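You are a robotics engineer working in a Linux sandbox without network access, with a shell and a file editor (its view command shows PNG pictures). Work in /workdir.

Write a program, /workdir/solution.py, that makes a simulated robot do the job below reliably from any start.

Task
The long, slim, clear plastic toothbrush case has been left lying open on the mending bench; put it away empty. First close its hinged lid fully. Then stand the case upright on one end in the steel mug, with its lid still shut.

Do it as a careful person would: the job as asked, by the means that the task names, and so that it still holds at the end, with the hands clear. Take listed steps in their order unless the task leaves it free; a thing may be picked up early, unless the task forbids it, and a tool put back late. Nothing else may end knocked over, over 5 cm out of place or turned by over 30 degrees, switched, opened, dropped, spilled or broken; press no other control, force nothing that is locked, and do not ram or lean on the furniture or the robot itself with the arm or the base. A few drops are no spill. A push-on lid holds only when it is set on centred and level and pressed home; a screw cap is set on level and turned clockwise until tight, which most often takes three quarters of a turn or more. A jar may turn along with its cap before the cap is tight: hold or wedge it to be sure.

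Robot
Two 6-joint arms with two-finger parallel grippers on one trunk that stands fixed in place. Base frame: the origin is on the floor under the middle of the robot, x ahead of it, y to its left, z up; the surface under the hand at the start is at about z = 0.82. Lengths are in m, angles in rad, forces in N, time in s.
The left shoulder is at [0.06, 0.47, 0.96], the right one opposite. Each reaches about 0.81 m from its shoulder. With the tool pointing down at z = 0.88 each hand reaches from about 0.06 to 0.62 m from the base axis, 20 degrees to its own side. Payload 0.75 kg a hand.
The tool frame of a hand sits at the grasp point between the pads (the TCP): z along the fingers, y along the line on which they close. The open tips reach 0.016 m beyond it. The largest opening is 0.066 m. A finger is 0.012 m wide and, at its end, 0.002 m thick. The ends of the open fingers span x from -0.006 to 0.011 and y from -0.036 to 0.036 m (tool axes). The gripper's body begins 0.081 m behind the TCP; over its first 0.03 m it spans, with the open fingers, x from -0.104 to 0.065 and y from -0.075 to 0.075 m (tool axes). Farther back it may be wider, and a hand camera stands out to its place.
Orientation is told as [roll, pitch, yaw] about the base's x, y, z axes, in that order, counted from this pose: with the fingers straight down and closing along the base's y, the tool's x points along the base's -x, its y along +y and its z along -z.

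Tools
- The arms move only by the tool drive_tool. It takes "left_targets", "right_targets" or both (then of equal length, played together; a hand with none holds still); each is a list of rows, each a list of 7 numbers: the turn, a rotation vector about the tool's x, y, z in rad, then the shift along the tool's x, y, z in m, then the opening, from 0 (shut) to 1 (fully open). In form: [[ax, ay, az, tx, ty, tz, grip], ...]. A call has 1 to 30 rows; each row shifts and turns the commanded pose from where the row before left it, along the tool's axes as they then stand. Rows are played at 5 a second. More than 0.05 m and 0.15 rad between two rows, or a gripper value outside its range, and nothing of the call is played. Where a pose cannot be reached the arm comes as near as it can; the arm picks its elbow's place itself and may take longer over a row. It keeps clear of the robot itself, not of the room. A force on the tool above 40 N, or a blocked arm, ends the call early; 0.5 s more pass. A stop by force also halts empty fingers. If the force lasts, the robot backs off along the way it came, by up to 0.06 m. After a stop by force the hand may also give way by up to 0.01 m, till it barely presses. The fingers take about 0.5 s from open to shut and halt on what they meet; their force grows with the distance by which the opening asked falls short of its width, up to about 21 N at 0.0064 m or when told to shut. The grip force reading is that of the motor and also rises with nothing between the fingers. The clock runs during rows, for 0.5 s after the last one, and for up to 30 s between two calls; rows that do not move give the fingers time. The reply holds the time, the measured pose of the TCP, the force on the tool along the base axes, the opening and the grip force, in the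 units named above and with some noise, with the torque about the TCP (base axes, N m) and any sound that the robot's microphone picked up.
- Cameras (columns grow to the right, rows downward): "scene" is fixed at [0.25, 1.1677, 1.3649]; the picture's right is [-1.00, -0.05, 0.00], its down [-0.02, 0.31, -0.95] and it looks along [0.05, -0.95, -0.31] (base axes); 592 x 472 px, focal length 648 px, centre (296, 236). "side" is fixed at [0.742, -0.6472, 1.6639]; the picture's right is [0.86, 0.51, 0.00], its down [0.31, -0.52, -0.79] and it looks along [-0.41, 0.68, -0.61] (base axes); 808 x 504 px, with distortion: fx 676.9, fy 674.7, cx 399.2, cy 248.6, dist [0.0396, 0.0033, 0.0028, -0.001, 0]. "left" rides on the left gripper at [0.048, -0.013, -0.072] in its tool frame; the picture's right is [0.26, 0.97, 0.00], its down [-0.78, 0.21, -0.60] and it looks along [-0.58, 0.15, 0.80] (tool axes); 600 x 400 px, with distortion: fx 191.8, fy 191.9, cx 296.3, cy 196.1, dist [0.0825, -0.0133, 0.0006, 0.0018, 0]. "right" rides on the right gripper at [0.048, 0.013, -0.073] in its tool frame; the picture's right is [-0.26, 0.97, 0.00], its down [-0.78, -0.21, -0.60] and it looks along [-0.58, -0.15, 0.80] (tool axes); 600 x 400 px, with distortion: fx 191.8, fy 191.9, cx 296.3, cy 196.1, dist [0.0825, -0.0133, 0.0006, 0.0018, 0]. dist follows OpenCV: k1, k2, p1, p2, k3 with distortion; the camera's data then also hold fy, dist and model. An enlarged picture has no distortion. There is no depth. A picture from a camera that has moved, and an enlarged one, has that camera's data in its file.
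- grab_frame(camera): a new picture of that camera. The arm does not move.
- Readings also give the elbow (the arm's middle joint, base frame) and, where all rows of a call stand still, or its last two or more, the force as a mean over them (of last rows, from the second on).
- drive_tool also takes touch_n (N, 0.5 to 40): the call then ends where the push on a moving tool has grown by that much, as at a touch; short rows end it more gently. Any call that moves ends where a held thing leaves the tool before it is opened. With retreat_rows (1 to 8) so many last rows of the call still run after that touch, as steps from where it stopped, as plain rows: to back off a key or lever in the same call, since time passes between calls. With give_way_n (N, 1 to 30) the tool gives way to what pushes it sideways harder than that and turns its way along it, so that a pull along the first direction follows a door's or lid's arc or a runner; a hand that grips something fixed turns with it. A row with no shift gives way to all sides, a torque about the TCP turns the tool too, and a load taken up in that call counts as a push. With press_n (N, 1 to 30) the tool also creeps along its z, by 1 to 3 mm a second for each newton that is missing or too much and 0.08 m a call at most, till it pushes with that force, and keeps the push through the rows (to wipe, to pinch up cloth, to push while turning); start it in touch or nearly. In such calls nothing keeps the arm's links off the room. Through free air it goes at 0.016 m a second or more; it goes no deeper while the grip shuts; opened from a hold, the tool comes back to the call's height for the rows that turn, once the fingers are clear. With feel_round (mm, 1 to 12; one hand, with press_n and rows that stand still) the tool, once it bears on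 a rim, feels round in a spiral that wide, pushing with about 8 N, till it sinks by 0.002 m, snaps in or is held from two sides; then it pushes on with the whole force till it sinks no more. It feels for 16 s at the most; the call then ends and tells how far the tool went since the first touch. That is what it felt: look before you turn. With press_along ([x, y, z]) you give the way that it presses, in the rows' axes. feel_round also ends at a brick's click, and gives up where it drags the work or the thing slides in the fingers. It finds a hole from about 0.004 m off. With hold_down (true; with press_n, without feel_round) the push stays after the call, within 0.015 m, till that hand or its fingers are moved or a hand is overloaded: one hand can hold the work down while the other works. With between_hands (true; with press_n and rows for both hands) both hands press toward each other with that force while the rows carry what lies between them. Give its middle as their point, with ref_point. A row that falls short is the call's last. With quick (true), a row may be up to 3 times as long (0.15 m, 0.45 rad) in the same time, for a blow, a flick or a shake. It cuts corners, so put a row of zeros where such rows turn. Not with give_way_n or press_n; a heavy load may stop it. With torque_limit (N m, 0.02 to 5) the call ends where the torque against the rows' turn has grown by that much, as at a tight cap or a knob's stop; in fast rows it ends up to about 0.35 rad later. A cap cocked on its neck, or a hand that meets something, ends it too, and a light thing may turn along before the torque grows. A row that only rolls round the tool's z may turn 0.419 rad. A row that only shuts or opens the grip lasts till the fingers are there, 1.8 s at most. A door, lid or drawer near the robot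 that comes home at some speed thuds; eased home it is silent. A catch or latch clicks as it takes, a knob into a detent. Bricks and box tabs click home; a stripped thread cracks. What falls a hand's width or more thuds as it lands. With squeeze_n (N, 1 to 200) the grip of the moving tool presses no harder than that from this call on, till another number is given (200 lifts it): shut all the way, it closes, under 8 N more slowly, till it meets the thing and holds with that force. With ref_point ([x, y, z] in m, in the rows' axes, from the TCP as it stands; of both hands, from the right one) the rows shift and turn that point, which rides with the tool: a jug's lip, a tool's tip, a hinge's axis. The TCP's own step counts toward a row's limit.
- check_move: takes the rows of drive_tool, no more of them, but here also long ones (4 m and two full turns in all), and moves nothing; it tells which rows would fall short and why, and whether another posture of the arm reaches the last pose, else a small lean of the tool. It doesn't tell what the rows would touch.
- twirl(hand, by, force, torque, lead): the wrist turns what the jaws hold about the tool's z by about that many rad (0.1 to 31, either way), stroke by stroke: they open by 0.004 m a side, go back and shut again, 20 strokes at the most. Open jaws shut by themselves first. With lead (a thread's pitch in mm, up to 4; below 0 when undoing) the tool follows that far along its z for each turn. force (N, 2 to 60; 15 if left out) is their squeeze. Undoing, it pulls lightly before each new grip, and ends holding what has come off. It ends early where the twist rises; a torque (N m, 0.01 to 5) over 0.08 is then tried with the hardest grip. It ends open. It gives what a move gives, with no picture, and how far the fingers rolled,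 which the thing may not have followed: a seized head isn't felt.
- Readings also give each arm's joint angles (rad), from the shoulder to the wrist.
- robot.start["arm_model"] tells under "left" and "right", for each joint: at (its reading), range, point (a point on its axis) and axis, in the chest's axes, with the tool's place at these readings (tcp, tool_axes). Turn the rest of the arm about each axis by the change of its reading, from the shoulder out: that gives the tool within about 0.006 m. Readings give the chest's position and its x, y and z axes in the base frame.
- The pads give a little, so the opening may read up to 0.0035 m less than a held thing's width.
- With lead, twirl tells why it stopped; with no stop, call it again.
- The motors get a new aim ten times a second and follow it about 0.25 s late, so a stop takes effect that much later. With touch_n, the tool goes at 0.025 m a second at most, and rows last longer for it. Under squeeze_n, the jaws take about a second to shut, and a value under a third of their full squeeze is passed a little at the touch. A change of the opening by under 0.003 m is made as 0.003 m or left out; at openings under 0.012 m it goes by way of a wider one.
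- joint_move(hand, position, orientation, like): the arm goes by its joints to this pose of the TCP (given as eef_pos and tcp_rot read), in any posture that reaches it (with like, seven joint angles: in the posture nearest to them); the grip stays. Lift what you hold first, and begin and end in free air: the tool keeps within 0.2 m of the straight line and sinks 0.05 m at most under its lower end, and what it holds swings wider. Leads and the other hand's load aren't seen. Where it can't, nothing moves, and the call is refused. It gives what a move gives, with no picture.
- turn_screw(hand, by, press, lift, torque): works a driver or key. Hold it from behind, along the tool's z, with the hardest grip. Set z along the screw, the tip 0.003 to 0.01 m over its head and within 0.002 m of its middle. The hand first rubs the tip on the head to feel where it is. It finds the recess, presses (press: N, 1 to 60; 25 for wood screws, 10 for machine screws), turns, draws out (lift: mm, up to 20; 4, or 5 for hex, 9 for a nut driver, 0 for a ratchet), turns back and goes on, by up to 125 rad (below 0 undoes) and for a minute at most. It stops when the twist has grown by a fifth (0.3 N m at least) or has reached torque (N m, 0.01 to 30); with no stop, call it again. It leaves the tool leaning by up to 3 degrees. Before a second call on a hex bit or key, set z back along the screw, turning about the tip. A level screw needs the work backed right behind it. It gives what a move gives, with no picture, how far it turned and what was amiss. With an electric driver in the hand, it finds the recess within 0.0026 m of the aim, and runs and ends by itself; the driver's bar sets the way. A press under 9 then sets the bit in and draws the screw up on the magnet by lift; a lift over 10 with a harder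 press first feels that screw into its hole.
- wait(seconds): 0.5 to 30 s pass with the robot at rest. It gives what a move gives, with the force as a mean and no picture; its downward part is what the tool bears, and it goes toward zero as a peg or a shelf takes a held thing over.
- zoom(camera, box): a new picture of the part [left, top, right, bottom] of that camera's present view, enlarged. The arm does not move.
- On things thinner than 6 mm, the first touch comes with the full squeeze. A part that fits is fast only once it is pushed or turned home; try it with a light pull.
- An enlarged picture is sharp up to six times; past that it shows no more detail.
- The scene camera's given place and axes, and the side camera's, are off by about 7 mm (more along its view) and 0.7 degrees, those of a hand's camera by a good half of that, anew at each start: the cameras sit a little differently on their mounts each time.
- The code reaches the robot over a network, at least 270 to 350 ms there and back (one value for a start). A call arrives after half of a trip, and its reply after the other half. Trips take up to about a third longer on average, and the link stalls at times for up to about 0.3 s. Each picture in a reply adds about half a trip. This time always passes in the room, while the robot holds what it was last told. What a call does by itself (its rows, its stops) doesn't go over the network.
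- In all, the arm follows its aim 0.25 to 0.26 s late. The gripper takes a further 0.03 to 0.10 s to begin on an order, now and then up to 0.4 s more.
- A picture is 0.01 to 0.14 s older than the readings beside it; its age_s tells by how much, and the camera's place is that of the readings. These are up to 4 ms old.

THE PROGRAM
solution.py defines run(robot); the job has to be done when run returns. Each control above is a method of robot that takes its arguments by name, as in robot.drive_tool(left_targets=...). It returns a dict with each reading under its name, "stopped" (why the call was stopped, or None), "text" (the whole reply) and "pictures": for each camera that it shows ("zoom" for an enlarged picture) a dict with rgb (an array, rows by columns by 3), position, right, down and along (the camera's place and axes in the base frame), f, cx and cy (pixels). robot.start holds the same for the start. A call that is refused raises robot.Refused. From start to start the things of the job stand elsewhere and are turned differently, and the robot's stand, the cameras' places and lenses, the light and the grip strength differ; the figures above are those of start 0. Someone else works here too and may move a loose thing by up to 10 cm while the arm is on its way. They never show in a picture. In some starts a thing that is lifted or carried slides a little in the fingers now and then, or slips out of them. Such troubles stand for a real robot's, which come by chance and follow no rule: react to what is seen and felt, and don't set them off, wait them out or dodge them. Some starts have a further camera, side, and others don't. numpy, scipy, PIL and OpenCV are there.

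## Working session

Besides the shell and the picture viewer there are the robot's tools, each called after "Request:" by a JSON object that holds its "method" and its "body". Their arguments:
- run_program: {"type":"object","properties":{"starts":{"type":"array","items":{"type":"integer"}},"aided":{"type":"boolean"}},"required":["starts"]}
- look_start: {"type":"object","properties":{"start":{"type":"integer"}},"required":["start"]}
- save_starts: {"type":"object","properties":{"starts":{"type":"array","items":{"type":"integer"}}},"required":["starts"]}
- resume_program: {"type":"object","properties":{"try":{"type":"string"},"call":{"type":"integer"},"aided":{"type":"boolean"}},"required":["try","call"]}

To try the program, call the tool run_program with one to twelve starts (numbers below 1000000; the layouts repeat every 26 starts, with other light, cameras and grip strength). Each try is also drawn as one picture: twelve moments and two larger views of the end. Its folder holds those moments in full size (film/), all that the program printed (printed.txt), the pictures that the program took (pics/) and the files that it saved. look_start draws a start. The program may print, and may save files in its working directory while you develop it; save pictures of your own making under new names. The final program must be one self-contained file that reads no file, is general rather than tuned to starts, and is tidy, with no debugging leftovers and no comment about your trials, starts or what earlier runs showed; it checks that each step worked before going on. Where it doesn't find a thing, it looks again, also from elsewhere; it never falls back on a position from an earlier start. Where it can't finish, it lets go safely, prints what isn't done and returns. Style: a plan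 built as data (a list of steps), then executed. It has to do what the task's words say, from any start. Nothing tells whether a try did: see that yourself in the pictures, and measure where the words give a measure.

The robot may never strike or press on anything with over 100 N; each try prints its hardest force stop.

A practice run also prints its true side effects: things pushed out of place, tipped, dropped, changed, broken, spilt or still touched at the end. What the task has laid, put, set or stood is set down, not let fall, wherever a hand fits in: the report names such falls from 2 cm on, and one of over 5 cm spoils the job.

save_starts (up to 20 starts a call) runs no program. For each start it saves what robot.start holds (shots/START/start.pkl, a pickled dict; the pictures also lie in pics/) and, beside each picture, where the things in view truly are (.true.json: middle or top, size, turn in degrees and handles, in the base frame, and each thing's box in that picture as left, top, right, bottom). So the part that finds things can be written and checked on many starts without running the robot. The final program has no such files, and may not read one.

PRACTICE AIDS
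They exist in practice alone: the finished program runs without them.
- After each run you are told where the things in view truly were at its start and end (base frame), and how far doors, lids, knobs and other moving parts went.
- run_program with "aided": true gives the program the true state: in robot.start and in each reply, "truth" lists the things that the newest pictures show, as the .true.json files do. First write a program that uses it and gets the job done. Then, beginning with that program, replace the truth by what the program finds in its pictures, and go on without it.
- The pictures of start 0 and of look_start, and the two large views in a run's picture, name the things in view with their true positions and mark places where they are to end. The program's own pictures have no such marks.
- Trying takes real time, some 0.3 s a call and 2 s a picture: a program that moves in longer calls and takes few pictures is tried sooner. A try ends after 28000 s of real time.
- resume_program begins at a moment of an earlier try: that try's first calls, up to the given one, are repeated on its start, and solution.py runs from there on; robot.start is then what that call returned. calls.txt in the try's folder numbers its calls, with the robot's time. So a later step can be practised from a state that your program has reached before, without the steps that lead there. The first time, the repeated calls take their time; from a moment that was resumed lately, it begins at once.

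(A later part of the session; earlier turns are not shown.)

```bash
cd /workdir && cat src/c_see.py
```

```text
# ---------------------------------------------------------------- pictures

def grid(*axes):
    return np.array(list(product(*axes)), float)


def blur(image, sigma):
    return cv2.GaussianBlur(image.astype(np.float32), (0, 0), sigma)


def ramp(value, low, high):
    return np.clip((value - low) / (high - low), 0, 1)


CELL = 0.003
XS, YS = np.arange(0.12, 0.75, CELL), np.arange(-0.85, 0.85, CELL)


def convolve(image, kernel):
    return cv2.filter2D(np.float32(image), -1, np.float32(kernel), borderType=cv2.BORDER_CONSTANT)


def finger_shapes(opening):
    """The two fingers as wedges, in the tool's frame."""
    wedge = np.vstack([grid((-0.001, 0.0095), [0], [0.015]), grid((-0.026, 0.0235), (0.0065, 0.034), [-0.058])])
    return [(wedge + [0, opening / 2, 0]) * [1, side, 1] for side in (-1, 1)]


class View:
    """A picture, freed of distortion, with its camera and what each pixel says about the wood.

    Its tint is a mix of the colour channels in which the wood's grain cancels,
    so that clear plastic stands out as a step above the bench's level.
    """

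    def __init__(self, picture, arm=None):
        self.camera, self.arm = camera_of(picture) + (arm.pose.R @ arm.skew if arm else 0), arm
        self.focal, self.centre = picture["f"], np.array([picture["cx"], picture["cy"]])
        rgb, seen = picture["rgb"], np.full(picture["rgb"].shape[:2], 255, np.uint8)
        if picture.get("dist") is not None:
            lens = np.array([[self.focal, 0, self.centre[0]], [0, picture["fy"], self.centre[1]], [0, 0, 1]])
            plain = np.array([[self.focal, 0, self.centre[0]], [0, self.focal, self.centre[1]], [0, 0, 1]])
            rgb, seen = (cv2.undistort(image, lens, np.array(picture["dist"]), None, plain) for image in (rgb, seen))
        for finger in finger_shapes(arm.opening) if arm else ():
            cv2.fillConvexPoly(seen, cv2.convexHull(self.project(arm.pose.place(finger)).round().astype(np.int32)), 0)
        self.seen = cv2.erode(seen, np.ones((5, 5), np.uint8)) == 255
        self.logs = red, green, blue = np.moveaxis(np.log(blur(rgb, 0.8) + 8), -1, 0)
        self.glare = ramp(red, np.log(252), np.log(260))
        tint, sure = self.against_wood(self.on_bench() & (red - blue > 0.2) & (red > np.log(60)))
        light, warmth = (np.median(image[sure]) if sure.any() else 9.0 for image in (green, red - blue))
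        self.tint = tint = np.float32(np.minimum(tint, 0.7) * (1 - self.glare))
        self.wood = np.float32((1 - ramp(tint, 0.04, 0.09)) * self.seen)
        self.clear = np.float32(ramp(tint, 0.04, 0.09) * ramp(green - light, -1.3, -0.9) * self.seen)
        self.bare = self.wood * (red - blue > 0.55 * warmth)
        self.litter = self.seen & (np.maximum(green, blue) - red > 0.35)

    def on_bench(self):
        rows, columns = np.indices(self.seen.shape)
        rays = np.dstack([columns - self.centre[0], rows - self.centre[1], np.full(rows.shape, self.focal)])
        rays = rays @ self.camera.R.T
        ahead = self.camera.p[0] + rays[..., 0] * (TABLE - self.camera.p[2]) / np.minimum(rays[..., 2], -1e-3)
        return self.seen & (ahead > 0.28) & (ahead < 0.6) & (rays[..., 2] < 0)

    def against_wood(self, wood):
        """The grain-free mix, less its level on the wood round about; and the pixels that are surely wood."""
        red, green, blue = self.logs
        if wood.sum() < 500:
            return np.ones_like(red), np.zeros_like(wood)
        tint = green - red / 0.65
        wood = wood & (tint < np.percentile(tint[wood], 40) + 0.12)
        inner = cv2.erode(wood.astype(np.uint8), np.ones((9, 9), np.uint8)) > 0
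        if inner.sum() > 500:
            grain_red, grain_green = ((channel - blur(channel, 3))[inner] for channel in (red, green))
            tint = green - red / np.clip(grain_red @ grain_green / (grain_green @ grain_green), 0.5, 0.8)
        level = usual = np.percentile(tint[wood], 45)
        for slack in (0.07, 0.05, 0.04):
            weight = np.float32(self.seen & (np.abs(tint - level + 0.04) < slack + 0.04) & (red - blue > 0.15))
            sums = [cv2.resize(blur(cv2.resize(image, None, fx=0.25, fy=0.25, interpolation=cv2.INTER_AREA), 6),
                               red.shape[::-1]) for image in (weight * (tint - usual), weight)]
            level = usual + sums[0] / (sums[1] + 0.01)
        return tint - level, wood

    def project(self, points):
        local = (points - self.camera.p) @ self.camera.R
        return self.centre + self.focal * local[..., :2] / np.maximum(local[..., 2:], 0.005)

    def sample(self, image, pixels):
        return ndimage.map_coordinates(image, np.moveaxis(pixels[..., ::-1], -1, 0), np.float32, order=1)

    def from_above(self, images, z, xs=XS, ys=YS):
        """The images as they fall on a level grid at height z."""
        pixels = self.project(np.stack(np.broadcast_arrays(xs[:, None], ys, z), -1))
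        return [self.sample(image, pixels) for image in images]

    def pixels_across(self, length, point):
        return length * self.focal / norm(point - self.camera.p)


# ---------------------------------------------------------------- outlines

def silhouette(view, frames, shapes):
    """Points on the outline of some convex shapes: their shape, their place on it and the outward normal."""
    corners = [view.project(frame.place(shape)).astype(np.float32) for frame, shape in zip(frames, shapes)]
    hulls = [cv2.convexHull(pixels, returnPoints=False)[:, 0] for pixels in corners]
    found = []
    for part, (shape, pixels, hull) in enumerate(zip(shapes, corners, hulls)):
        for a, b in zip(hull, np.roll(hull, -1)):
            run = pixels[b] - pixels[a]
            count = int(min(norm(run) / 2.5, norm(shape[b] - shape[a]) / 0.004) + 0.7)
            for share in (np.arange(count) + 0.5) / max(count, 1):
                found.append([part, *(shape[a] + share * (shape[b] - shape[a])), *(run[::-1] * [1, -1] / norm(run))])
    found = np.array(found).reshape(-1, 6)
    parts, points, normals = found[:, 0].astype(int), found[:, 1:4], found[:, 4:]
    beyond = view.project(Pose.stack(frames)[parts].place(points[:, None])[:, 0]) + 3 * normals
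    outer = [all(cv2.pointPolygonTest(pixels[hull], pixel.tolist(), False) < 0 for pixels, hull in zip(corners, hulls))
             for pixel in beyond]
    return parts[outer], points[outer], normals[outer]


def mounting_error(view):
    """How far a hand's camera sits from its stated place, along the tool's axes, by where the dark fingers show."""
    tool, light, error = view.arm.pose, np.exp(view.logs).mean(0), np.zeros(3)
    _, points, normals = silhouette(view, [tool, tool], finger_shapes(view.arm.opening))
    points, normals = tool.place(points[points[:, 2] > -0.026]), normals[points[:, 2] > -0.026]
    for step, count, gap in ((0.002, 10, 3), (0.0008, 4, 1), (0.0003, 3, 1)):
        errors = error + step * grid(*[range(-count, count + 1)] * 3)
        pixels = view.project(points - errors[:, None])
        contrast = view.sample(light, pixels + gap * normals) - view.sample(light, pixels - gap * normals)
        error = errors[np.tanh(contrast / 60).mean(1).argmax()]
    return error @ tool.R


def nearest_steps(view, pixels, normals, reach):
    """How far out along each normal the tint steps down to bare wood, and how clearly it does."""
    offsets = np.arange(-reach - 4, reach + 4.1, 0.5)
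    lines = pixels[:, None] + offsets[:, None] * normals[:, None]
    tint, seen, clear = (view.sample(image, lines) for image in (view.tint, view.seen, view.clear))
    fall = tint[:, 6:-10] - tint[:, 10:-6]
    peak = fall >= ndimage.maximum_filter1d(fall, 5, axis=1)
    bare = 1 - ramp(np.minimum(tint[:, 13:-3], tint[:, 16:]), 0.05, 0.25)
    worth = ramp(fall, 0.01, 0.06) * peak * bare * seen[:, 12:-4] * clear[:, 5:-11]
    best = (worth * (1 - 0.4 * (offsets[8:-8] / reach) ** 2)).argmax(1)
    return offsets[8:-8][best], worth[np.arange(len(best)), best]


def fit_outline(view, frames_of, shapes, start, spread, reach):
    """Move a model onto the outline of the clear plastic.

    Gives the share of the outline in view that agrees, the model's numbers,
    and the share of the whole outline that agrees.
    """
    start, spread = np.asarray(start, float), np.asarray(spread, float)
    change = np.zeros(len(start))

    def pixels_of(change):
        frames = Pose.stack(frames_of(start + change * spread))[part]
        return view.project(frames.place(points[:, None])[:, 0])

    reach = np.clip(reach, 4, 30)
    for reach in (reach, 0.7 * reach + 1, 0.3 * reach + 2, 3, None):
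        part, points, normals = silhouette(view, frames_of(start + change * spread), shapes)
        if len(part) < 8:
            return 0.0, start, 0.0
        pixels = pixels_of(change)
        offsets, worth = nearest_steps(view, pixels, normals, reach or 1.5)
        if reach is None or worth.sum() < 4:
            break
        goal, softness = (normals * pixels).sum(1) + offsets, max(1.0, reach / 5)
        for _ in range(4):
            misses = (normals * pixels_of(change)).sum(1) - goal
            slopes = np.column_stack([(normals * pixels_of(change + 0.01 * unit)).sum(1) - goal - misses
                                      for unit in np.eye(len(start))]) / 0.01
            weights = 0.4 * worth / (softness ** 2 + misses ** 2)
            change = change - np.linalg.solve(slopes.T * weights @ slopes + np.eye(len(start)),
                                              slopes.T * weights @ misses + change)
    shown = view.sample(view.seen, pixels + 4 * normals) * view.sample(view.seen, pixels - 4 * normals) > 0.9
    outside = np.max([view.sample(view.wood, pixels + out * normals) for out in (3, 5)], 0)
    inside = view.sample(view.bare, pixels - 2.5 * normals)
    votes, strain = (np.sqrt(worth) * (0.3 + 0.7 * outside) - 2 * inside)[shown].sum(), 0.004 * change @ change
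    return votes / max(shown.sum(), 0.35 * len(part)) - strain, start + change * spread, votes / len(part) - strain


# ---------------------------------------------------------------- the case

def rounded_box(height):
    quarter = np.array([[LENGTH / 2, WIDTH / 2 - 0.005], [LENGTH / 2 - 0.0015, WIDTH / 2 - 0.0015],
                        [LENGTH / 2 - 0.005, WIDTH / 2]])
    return np.array([[*(corner * signs), z] for corner in quarter for signs in grid((-1, 1), (-1, 1))
                     for z in (0, height)])


@dataclass(frozen=True)
class Case:
    """The case on the bench. Its frame lies under the middle of its lower part, with the hinge towards +y.

    The lower part is the tray, or the lid if the case has tipped over; the other part is the flap.
    """

    x: float
    y: float
    yaw: float
    opening: float
    bottom: float = TRAY
    z: float = TABLE
    roll: float = 0.0
    pitch: float = 0.0

    @property
    def flap(self):
        return TRAY + LID - self.bottom

    @property
    def tipping(self):
        """The roll, if it is more than an error of the camera's reading."""
        return self.roll * (self.roll < -8 * DEG)

    @property
    def frame(self):
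        return Pose([self.x, self.y, self.z], rz(self.yaw))

    @property
    def middle(self):
        return np.mean([part.p[:2] for part in self.parts()], 0)

    def centred(self, x, y, yaw):
        turned = replace(self, x=0.0, y=0.0, yaw=yaw)
        return replace(turned, x=x - turned.middle[0], y=y - turned.middle[1])

    def at(self, frame):
        return replace(self, x=frame.p[0], y=frame.p[1], z=frame.p[2], yaw=np.arctan2(frame.R[1, 0], frame.R[0, 0]))

    def shifted(self, along, aside):
        return self.at(self.frame @ Pose([along, aside, 0]))

    def parts(self):
        """The frames of the lower part and the flap, as they appear to a camera that is read slightly askew."""
        lower = self.frame @ Pose(R=rx(self.roll) @ ry(self.pitch))
        return [lower, lower @ Pose([0, WIDTH / 2, self.bottom], rx(-self.opening)) @ Pose([0, -WIDTH / 2, 0])]


def fit_case(view, guess, slack, hinge=0.0):
    """The case near a guess that may be off by `slack` metres and, in its hinge, by `hinge` radians."""
    names = ("x", "y", "yaw", "opening", "z", "roll", "pitch")
    guess = replace(guess, pitch=0.0)
    heave = 0.004 + 0.03 * norm((guess.frame.p - view.camera.p)[:2])

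    def case_of(numbers):
        case = replace(guess, **dict(zip(names, numbers)))
        z = np.clip(case.z, TABLE - 2.2 * heave, TABLE + 2.2 * heave)
        return replace(case, opening=max(case.opening, 0.0), z=z)

    agreement, numbers, evidence = fit_outline(
        view, lambda numbers: case_of(numbers).parts(), [rounded_box(guess.bottom), rounded_box(guess.flap)],
        [getattr(guess, name) for name in names], [slack, slack, 6 * slack, hinge, heave, 0.04, 0.04],
        view.pixels_across(slack, guess.frame.p))
    return agreement, case_of(numbers), evidence


def refit_case(view, guess, slack, hinge=0.0):
    """The same, tried from several places, since an outline easily settles on the long sides alone."""

    def best_of(seeds):
        return max((fit_case(view, seed, slack, hinge) for seed in seeds),
                   key=lambda fit: 0.25 * fit[0] + 0.75 * fit[2] - 1.2 * norm(fit[1].frame.p - guess.frame.p))[:2]

    _, case = best_of([guess.shifted(0, aside) for aside in (0, -slack, slack)]
                      + [replace(guess, opening=guess.opening + 1.5 * hinge)])
    along = (case.frame.inverse() @ guess.frame).p[0]
    case = replace(guess, x=case.x, y=case.y, yaw=case.yaw, opening=case.opening)
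    return best_of(case.shifted(along + shift, 0) for shift in (0, -0.018, 0.018, -0.04, 0.04))


def streaks(view, count):
    """The likeliest places and directions of a long clear thing with wood on both sides."""
    clear, wood = view.from_above([view.clear, view.wood], TABLE + 0.018)
    scores, yaws = [], np.arange(0, 180, 7.5) * DEG
    for yaw in yaws:
        along, across = np.tensordot(rz(-yaw)[:2, :2], np.mgrid[-45:46, -45:46] * CELL, 1)

        def mean(image, middle, half):
            patch = (np.abs(along - middle[0]) < half[0]) & (np.abs(across - middle[1]) < half[1])
            return convolve(image, patch / patch.sum())

        left, right = (np.maximum(mean(wood, (0, side * 0.031), (0.08, 0.004)) * 0.9,
                                  mean(wood, (0, side * 0.05), (0.08, 0.005))) for side in (-1, 1))
        ends = sum(mean(wood, (side * 0.12, 0), (0.008, 0.014)) for side in (-1, 1))
        core = mean(clear, (0, 0), (0.088, 0.012)) + 0.2 * mean(clear, (0, 0), (0.097, 0.024))
        scores.append(core ** 4 * (np.minimum(left, right) + 0.2 * (left + right) + 0.3 * ends))
    best, found = np.max(scores, 0) * ((XS > 0.22) & (XS < 0.62))[:, None], []
    for _ in range(count):
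        i, j = np.unravel_index(best.argmax(), best.shape)
        if best[i, j] < 0.15:
            break
        found.append((XS[i], YS[j], yaws[np.argmax([score[i, j] for score in scores])]))
        best[np.hypot(XS[:, None] - XS[i], YS - YS[j]) < 0.05] = 0
    return found


POSTURES = [Case(0, 0, 0, WIDE), Case(0, 0, 0, 55 * DEG), Case(0, 0, 0, 0.0),
            Case(0, 0, 0, WIDE, LID, TABLE + 0.005, -15 * DEG), Case(0, 0, 0, 55 * DEG, LID)]


def find_case(view, expected, postures=POSTURES):
    """The case that agrees best with a picture, in the expected posture unless another is clearly better."""

    def fit(fitter, guess):
        agreement, case = fitter(view, guess, 0.02, min(guess.opening, 12 * DEG))[:2]
        turned = np.cos(case.yaw - expected.yaw) < 0 and expected.opening < FOLDED
        possible = 0.2 < case.x < BACK_LIMIT and case.opening < 135 * DEG
        return agreement - 0.1 * turned - (not possible), case, guess

    def polished(postures, places, count):
        guesses = [posture.centred(x, y, yaw + end)
                   for posture, (x, y, yaw), end in product(postures, places, (0, np.pi))]
        fits = sorted((fit(fit_case, guess) for guess in guesses), key=lambda fit: -fit[0])[:count]
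        return [fit(refit_case, replace(guess, x=case.x, y=case.y, yaw=case.yaw))[:2] for _, case, guess in fits]

    places = streaks(view, 2)
    nearby = [(*expected.shifted(0, aside).middle, expected.yaw) for aside in np.arange(-3, 4) * 0.025]
    fits = polished([expected], places + nearby, 4)
    agreement, case = max(fits, key=lambda fit: fit[0])
    surprise = 0.17 if expected.bottom == TRAY else 0.0
    if agreement < 0.92 - surprise:
        others = polished(postures, places + [(*case.middle, case.yaw)], 3)
        fits += [(agreement - surprise, case) for agreement, case in others if agreement > 0.68]
    return max(fits, key=lambda fit: fit[0])


def consensus(fits, dead_ends=()):
    """The case that most cameras agree on, at the mean of their places, and how much speaks for it."""
    weights = np.array([max(agreement, 0.01) ** 2 for agreement, _ in fits])
    middles = np.array([case.middle for _, case in fits])
    shares = weights * (norm(middles[:, None] - middles) < 0.07)
    support = shares.sum(1) - [0.5 * sum(norm(middle - end) < 0.05 for end in dead_ends) for middle in middles]
    best = (support + weights).argmax()
    case = fits[best][1]
    return support[best], case.centred(*np.average(middles, 0, shares[best]), case.yaw)


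def fit_held(view, tool, grip):
    """Where the tool really is in the frame of the shut case that it holds, if it was thought to be at `grip`."""

    def slid(numbers):
        return Pose(grip.p + numbers[:3], turn(numbers[3:]) @ grip.R)

    fits = [fit_outline(view, lambda numbers: [tool @ slid(numbers).inverse()], [rounded_box(TRAY + LID)],
                        [along, 0, out, 0, swing, 0], [0.012, 0.002, 0.006, 0.03, 0.08, 0.03], 25)
            for along, out, swing in product((0, -0.025, 0.025), (0, 0.013, 0.026), (0, -0.15, 0.15, -0.3, 0.3))]
    agreement, numbers, _ = max(fits, key=lambda fit: fit[0] - 0.4 * abs(fit[1][4]) - 3 * norm(fit[1][:3]))
    return agreement, slid(numbers)


class Bench:
    """What the hand cameras show of the bench: how far ahead it begins and where it is bare."""

    def __init__(self, views, case):
        maps = np.array([view.from_above([view.bare, view.litter], TABLE) for view in views])
        wood, litter = maps.max(0) > 0.5
        cells = case.frame.inverse().place(np.stack(np.broadcast_arrays(XS[:, None], YS, case.z), -1))
        wood |= (np.abs(cells[..., 0]) < LENGTH / 2 + 0.03) & (np.abs(cells[..., 1]) < 0.06) & (XS[:, None] > 0.3)
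        self.free = ndimage.binary_closing(wood, iterations=2) & ~ndimage.binary_dilation(litter, iterations=5)
        fronts = [ndimage.uniform_filter(bare, 9)[:, np.abs(YS) < 0.3] > 0.45 for bare in maps[:2, 0]]
        self.edge = np.clip(max(np.percentile(XS[front.argmax(0)], 40) for front in fronts), 0.29, 0.35)

    def bare(self, points):
        """The share of these points that lie on bare wood or in the case's own place."""
        cells = (points[..., :2].reshape(-1, 2) - [XS[0], YS[0]]) / CELL
        return ndimage.map_coordinates(self.free, cells.T, float, order=0).mean()


# ---------------------------------------------------------------- the mug

RIM, STANDING = TABLE + MUG_HEIGHT, TABLE + LENGTH + 0.01


def rims(view, z, xs=XS, ys=YS):
    """For each cell of a level grid, how well the edges round it line up to the mug's rim."""
    cell = xs[1] - xs[0]
    seen, *colours = view.from_above([view.seen, *view.logs], z, xs, ys)
    seen = cv2.erode(seen, np.ones((5, 5))) > 0.9
    slopes = [np.gradient(blur(colour, max(0.5, 0.0007 / cell))) for colour in colours]
    edges = np.mean([(along + 1j * across) ** 2 for along, across in slopes], 0)
    edges *= seen / (np.abs(edges) + (33 * cell) ** 2)
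    steps = np.arange(-int(0.04 / cell), int(0.04 / cell) + 1) * cell
    offsets = steps[:, None] + 1j * steps
    ring = np.exp(-0.5 * ((np.abs(offsets) - MUG_RADIUS + 0.001) / max(0.0012, 0.6 * cell)) ** 2)
    ring /= ring.sum()
    radial = ring * np.exp(2j * np.angle(offsets))
    aligned = convolve(edges.real, radial.real) + convolve(edges.imag, radial.imag)
    return aligned / np.maximum(convolve(seen, ring), 0.7)


def find_mug(views):
    """Where most cameras see a rim, and by how much that place leads the next."""
    votes = sum(blur(ndimage.maximum_filter(ramp(rims(view, RIM), 0.25, 0.7), 13 if view.arm else 9), 2)
                for view in views)
    votes *= ((XS > 0.25) & (XS < 0.62))[:, None]
    i, j = np.unravel_index(votes.argmax(), votes.shape)
    return votes[i, j] - votes[np.hypot(XS[:, None] - XS[i], YS - YS[j]) > 0.06].max(), np.array([XS[i], YS[j], RIM])


def fit_rim(view, guess, slack):
    """The middle of the rim, within `slack` metres of a guess, and how clearly it shows."""
    xs, ys = (middle + np.arange(-slack - 0.04, slack + 0.04, 0.001) for middle in guess[:2])
    fits = []
    for z in RIM + np.arange(-0.016, 0.017, 0.004):
        score = rims(view, z, xs, ys)[40:-40, 40:-40]
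        i, j = np.unravel_index(score.argmax(), score.shape)
        fits.append((score[i, j] - 200 * (z - RIM) ** 2, np.array([xs[40 + i], ys[40 + j], z])))
    return max(fits, key=lambda fit: fit[0])


def mouth_tint(view, rim):
    """How blue-green the mug's mouth looks, as it does with the case in it. Not a number if the rim does not show."""
    clarity, rim = fit_rim(view, rim, 0.04)
    pixels = view.project(rim + grid(*[np.linspace(-0.012, 0.012, 5)] * 2, [0]))
    red, green, blue = (np.exp(view.sample(channel, pixels)) for channel in view.logs)
    return np.median((green + blue) / 2 - red) if clarity > 0.42 and view.sample(view.seen, pixels).all() else np.nan


def lies_apart(views, rim):
    """Whether several cameras see the shut case on the bench, other than in line with the mug."""
    fits = []
    for view in views:
        agreement, case = find_case(view, POSTURES[2], postures=[])
        sight = np.linspace(view.camera.p, case.frame.p, 100)
        fits.append((agreement * (norm(sight[:, :2] - rim[:2]).min() > 0.05), case))
    return consensus(fits)[0] > 1.1
```

```bash
cd /workdir && cat src/a_geom.py src/b_arm.py src/x_dev.py
```

```text
"""Close the toothbrush case and stand it in the steel mug.

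The lid is pinched and folded forward while the tray bears on the bench, then
pressed home with the fingertips. The shut case is gripped across its width,
turned upright and lowered into the mug under the eye of the hand camera.
"""
from collections import namedtuple
from contextlib import suppress
from dataclasses import dataclass, replace
from itertools import chain, product

import cv2
import numpy as np
from scipy import ndimage
from scipy.spatial.transform import Rotation

TABLE = 0.82
LENGTH, WIDTH, TRAY, LID = 0.194, 0.036, 0.022, 0.011
MUG_RADIUS, MUG_HEIGHT, MUG_DEPTH, HANDLE = 0.035, 0.088, 0.081, 0.046
TIP, JAWS = 0.016, 0.066
BACK_LIMIT = 0.61

DEG = np.pi / 180
WIDE, FOLDED, LAID = 110 * DEG, 68 * DEG, 22 * DEG
UP = np.array([0.0, 0.0, 1.0])
TOOL_DOWN = np.diag([-1.0, 1.0, -1.0])


class Setback(Exception):
    """A step did not have the effect that it should have."""


class Impasse(Setback):
    """No plan keeps the margins that are asked for."""


# ---------------------------------------------------------------- geometry

def about(axis, angle):
    """Rotation matrices about coordinate axis 0, 1 or 2."""
    i, j = (axis + 1) % 3, (axis + 2) % 3
    matrix = np.zeros(np.shape(angle) + (3, 3))
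    matrix[..., axis, axis] = 1
    matrix[..., i, i] = matrix[..., j, j] = np.cos(angle)
    matrix[..., j, i] = np.sin(angle)
    matrix[..., i, j] = -np.sin(angle)
    return matrix


def rx(angle):
    return about(0, angle)


def ry(angle):
    return about(1, angle)


def rz(angle):
    return about(2, angle)


def turn(vector):
    return Rotation.from_rotvec(vector).as_matrix()


def norm(vectors):
    return np.linalg.norm(vectors, axis=-1)


class Pose:
    """A rigid frame, or an array of them: position p and rotation R."""

    def __init__(self, p=(0, 0, 0), R=np.eye(3)):
        self.p, self.R = np.asarray(p, float), np.asarray(R, float)

    @staticmethod
    def stack(poses):
        return Pose([pose.p for pose in poses], [pose.R for pose in poses])

    def __getitem__(self, index):
        return Pose(self.p[index], self.R[index])

    def __matmul__(self, other):
        return Pose(self.p + (self.R @ other.p[..., None])[..., 0], self.R @ other.R)

    def __add__(self, shift):
        return Pose(self.p + shift, self.R)

    def inverse(self):
        return Pose(-self.p @ self.R, self.R.T)

    def place(self, points):
        return self.p[..., None, :] + points @ np.swapaxes(self.R, -1, -2)

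    def towards(self, other, step, angle=0.09):
        """Evenly spaced frames after this one, up to and with the other."""
        swing = Rotation.from_matrix(other.R @ self.R.T).as_rotvec()
        count = int(np.ceil(max(1, norm(other.p - self.p) / step, norm(swing) / angle)))
        share = np.arange(1, count + 1)[:, None] / count
        return Pose(self.p + share * (other.p - self.p), turn(share * swing) @ self.R)


def camera_of(picture):
    return Pose(picture["position"], np.column_stack([picture[axis] for axis in ("right", "down", "along")]))


class Kinematics:
    """Closed-form kinematics of one arm, with the elbow up and the wrist bent down."""

    JOINTS = [0, 1, 3, 4, 5, 6]
    FLANGE = np.array([[0.0, 0, 1], [0, 1, 0], [-1, 0, 0]])

    def __init__(self, model, chest):
        points, at = np.array(model["point"]) + chest, model["at"]
        self.side = np.sign(model["axis"][0][2])
        self.shoulder = points[1]
        outward = rz(self.side * at[0])[:, 0]
        upper, fore = points[3] - points[1], points[5] - points[3]
        self.upper, self.fore = norm(upper), norm(fore)
        self.hand = norm(np.array(model["tcp"]) + chest - points[5])
        self.upper_zero = np.arctan2(upper[2], upper @ outward) + at[1]
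        self.fore_zero = np.arctan2(fore[2], fore @ outward) + at[1] + at[3]
        self.low, self.high = np.array(model["range"])[self.JOINTS].T + [[0.12], [-0.12]]
        self.low[4] = 0.2

    def forward(self, q):
        q = np.moveaxis(q, -1, 0)
        base = rz(self.side * q[0])
        upper = base @ ry(q[1] - self.upper_zero)
        fore = base @ ry(q[1] + q[2] - self.fore_zero)
        R = fore @ rx(self.side * q[3]) @ ry(q[4]) @ rx(self.side * q[5]) @ self.FLANGE
        wrist = self.shoulder + self.upper * upper[..., 0] + self.fore * fore[..., 0]
        return Pose(wrist + self.hand * R[..., 2], R)

    def wrist(self, pose):
        """The wrist's place as seen from the shoulder."""
        return pose.p - self.hand * pose.R[..., 2] - self.shoulder

    def inverse(self, pose):
        wrist = self.wrist(pose)
        a, b = self.upper, self.fore
        span = np.clip(norm(wrist), 0.1, a + b - 0.003)
        yaw = np.arctan2(wrist[..., 1], wrist[..., 0])
        rise = np.arctan2(wrist[..., 2], norm(wrist[..., :2]))
        upper = rise + np.arccos((a * a + span * span - b * b) / (2 * a * span))
        fore = rise - np.arccos((b * b + span * span - a * a) / (2 * b * span))
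        M = np.swapaxes(rz(yaw) @ ry(-fore), -1, -2) @ pose.R @ self.FLANGE.T
        lift = self.upper_zero - upper
        return np.stack([self.side * yaw, lift, self.fore_zero - lift - fore,
                         self.side * np.arctan2(M[..., 1, 0], -M[..., 2, 0]),
                         np.arccos(np.clip(M[..., 0, 0], -1, 1)),
                         self.side * np.arctan2(M[..., 0, 1], M[..., 0, 2])], -1)

    def strain(self, poses, spare=0.0):
        """How near a run of poses comes to the arm's limits; infinite beyond them."""
        stretch = self.upper + self.fore - 0.008 - norm(self.wrist(poses)).max()
        if stretch < spare:
            return np.inf
        q = self.inverse(poses).reshape(-1, 6)
        room = min((q - self.low).min(), (self.high - q).min())
        if room < 5 * spare or np.abs(np.diff(q, axis=0)).max(initial=0) > 2:
            return np.inf
        return np.exp(-stretch / 0.025) + np.exp(-room / 0.25)


# ---------------------------------------------------------------- the arms

class Arm:
    """One arm. It aims past each goal by what gravity and joint friction take away."""

    def __init__(self, robot, name):
        self.robot, self.name, self.reading = robot, name, robot.start
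        self.kin = Kinematics(robot.start["arm_model"][name], np.array(robot.start["chest position"]))
        self.mount, self.skew = self.pose.inverse() @ camera_of(robot.start["pictures"][name]), np.zeros(3)
        self.grip, self.clicked = 1.0, False
        self.restart(self.joints)

    @property
    def joints(self):
        return np.array(self.reading[self.name + "_joint angles"])[Kinematics.JOINTS]

    @property
    def pose(self):
        angles = self.reading[self.name + "_tcp_rot"]
        return Pose(self.reading[self.name + "_eef_pos"],
                    Rotation.from_euler("xyz", angles).as_matrix() @ TOOL_DOWN)

    @property
    def target(self):
        return self.kin.forward(self.goal)

    @property
    def lag(self):
        return self.pose.p - self.target.p

    @property
    def opening(self):
        return self.reading[self.name + "_grip_width"]

    @property
    def force(self):
        return self.reading[self.name + "_contact_force"]

    def losses(self, q):
        """The joints' sag and the half width of their friction bands."""
        lever = norm(self.kin.wrist(self.kin.forward(q))[:2])
        return (np.array([0, 0.004 - 0.055 * lever, -0.0065, 0, 0, 0]),
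                np.array([0.0035, 0.007 + 0.02 * lever, 0.009, 0.004, 0.005, 0.004]))

    def restart(self, aim):
        self.aim, self.goal = aim, self.joints
        sag, band = self.losses(self.goal)
        self.slack = np.clip((aim - self.goal - sag) / band, -1, 1)

    def jump(self, pose):
        """Go by the joints, which also makes the commanded pose known exactly."""
        q = self.kin.inverse(pose)
        q = q + self.losses(q)[0]
        pose = self.kin.forward(q)
        angles = Rotation.from_matrix(pose.R @ TOOL_DOWN).as_euler("xyz")
        self.reading = self.robot.joint_move(hand=self.name, position=pose.p.tolist(),
                                             orientation=angles.tolist(), like=np.insert(q, 2, 0).tolist())
        self.restart(q)

    def follow(self, path):
        """Play a path of joint angles, one row for each."""
        rows, last = [], self.kin.forward(self.aim)
        for q in path:
            self.slack = np.clip(self.slack + (q - self.goal) / 0.002, -1, 1)
            sag, band = self.losses(q)
            self.goal, self.aim = q, q + sag + band * self.slack
            for pose in last.towards(self.kin.forward(self.aim), 0.048, 0.145):
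                step, last = last.inverse() @ pose, pose
                rows.append([*Rotation.from_matrix(step.R).as_rotvec().tolist(), *step.p.tolist(), self.grip])
        for first in range(0, len(rows), 30):
            self.reading = self.robot.drive_tool(**{self.name + "_targets": rows[first:first + 30]})
            text = self.reading["text"]
            self.clicked |= any(line.startswith("heard") and "click" in line for line in text.splitlines())
            if self.reading["stopped"] or "out of reach" in text:
                reason = self.reading["stopped"] or "a pose was out of reach"
                self.restart(self.joints)
                self.jump(self.pose)
                raise Setback(reason)

    def line(self, *poses, step=0.02):
        """Go through these poses in straight lines."""
        legs, last = [], self.target
        for pose in poses:
            legs += list(last.towards(pose, step))
            last = pose
        legs = Pose.stack(legs)
        if not np.isfinite(self.kin.strain(legs, -0.02)):
            raise Setback("a pose is out of reach")
        self.follow(self.kin.inverse(legs))

        self.grip = opening / JAWS
        self.follow([self.goal])


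import pickle, time, traceback
np.set_printoptions(precision=4, suppress=True, linewidth=200)
wrap = lambda a: (a + np.pi) % (2 * np.pi) - np.pi
class DEV:
    T = {}; log = []; out = open('trace.txt', 'w'); step = ''; job = None
def upd(r):
    for t in r.get('truth') or []: DEV.T[t['name']] = t
def say(*a): DEV.out.write(' '.join(map(str, a)) + '\n'); DEV.out.flush()
I = lambda v: '[' + ' '.join('%.0f' % x for x in v) + ']'
def show(c): return '%.3f %.3f z%+.0f y%.0f op%.0f b%d r%.0f p%.0f'%(c.x,c.y,1000*(c.z-TABLE),wrap(c.yaw)/DEG,c.opening/DEG,c.bottom*1000,c.roll/DEG,c.pitch/DEG)
def state():
    c = DEV.T.get('toothbrush travel case'); l = DEV.T.get('travel case lid'); m = DEV.T.get('steel mug')
    return '| %s y%s t%s lid %s mug %s' % (I(1000 * np.array(c['centre'])), c.get('yaw'), c.get('tilt'), l and l['now'], m and I(1000 * (m['centre'][:2] + 0.023 * rz(m['yaw'] * DEG)[:2, 0]))) if c else ''
_follow = Arm.follow
def follow(s, path, **k):
    try: _follow(s, path, **k)
    finally:
        r = s.reading; upd(r)
        extra = [x for x in r['text'].split('\n') if not x.startswith(('left', 'right', 'time', 'chest')) or 'reach' in x]
        say('  ', r['time'], s.name[0], len(path), I(1000 * s.pose.p), 'lag', I(1000 * s.lag), 'F', I(s.force), 'w', s.opening, state(), extra or '')
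Arm.follow = follow
_jump = Arm.jump
def jump(s, pose):
    _jump(s, pose); say('   JUMP', s.name[0], I(1000 * pose.p), '->', I(1000 * s.pose.p), s.reading['text'].split('\n')[0][:80])
Arm.jump = jump
class Spy:
    def __init__(s, robot): s.r = robot
    def __getattr__(s, k): return getattr(s.r, k)
    def keep(s, q, cam, key):
        upd(q); j = DEV.job; a = [a for a in j.arms if a.name == cam]
        DEV.log.append(dict(tag=DEV.step, cam=cam, zoom=key == 'zoom', pic=q['pictures'][key], T=dict(DEV.T), reading={k: v for k, v in (a[0].reading if a else {}).items() if k not in ('pictures', 'truth')},
                            case=vars(j.case).copy(), skew=a[0].skew.copy() if a else np.zeros(3), rim=j.planner.rim, grip=j.grip and (j.grip.p, j.grip.R)))
        return q
    def grab_frame(s, camera): return s.keep(s.r.grab_frame(camera=camera), camera, camera)
    def zoom(s, camera, box): return s.keep(s.r.zoom(camera=camera, box=box), camera, 'zoom')
def spy(name, text):
    f = globals()[name]
    def g(*a, **k):
        t = time.process_time(); r = f(*a, **k); say(' #%d' % (len(DEV.log) - 1), name, text(r, *a), '%.1fs' % (time.process_time() - t)); return r
    globals()[name] = g
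spy('find_case', lambda r, *a: '%.2f %s' % (r[0], show(r[1])))
spy('mouth_tint', lambda r, *a: '%.0f' % r)
spy('mounting_error', lambda r, *a: 1000 * r)
spy('consensus', lambda r, *a: '%.2f %s' % (r[0], show(r[1])))
spy('find_mug', lambda r, *a: '%.2f %s' % r)
spy('fit_rim', lambda r, *a: '%.2f %s' % r)
spy('fit_held', lambda r, v, t, g: '%.2f end moved %s' % (r[0], I(1000 * ((g @ r[1].inverse()).place(np.array([[.097, 0, .0165]]))[0] - [.097, 0, .0165]))))
_track = Job.track
def track(s, hinge):
    global refit_case
    f = refit_case
    def g(*a): r = f(*a); say(' #%d' % (len(DEV.log) - 1), 'track %.2f' % r[0], show(r[1])); return r
    refit_case = g
    try: _track(s, hinge)
    finally: refit_case = f
Job.track = track
def wrapped(step):
    def action(job):
        DEV.step, DEV.job = step.name, job; say(step.name.upper())
        try: step.action(job)
        except Setback as e: say('SETBACK', e); raise
        except Exception: say('SETBACK', traceback.format_exc()); raise
    return step._replace(action=action)
PLAN = [wrapped(step) for step in PLAN]
_run = run
def run(robot):
    upd(robot.start)
    try: _run(Spy(robot))
    except Exception: print(traceback.format_exc()[-1200:])
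    finally: pickle.dump(DEV.log, open('log.pkl', 'wb'))
```

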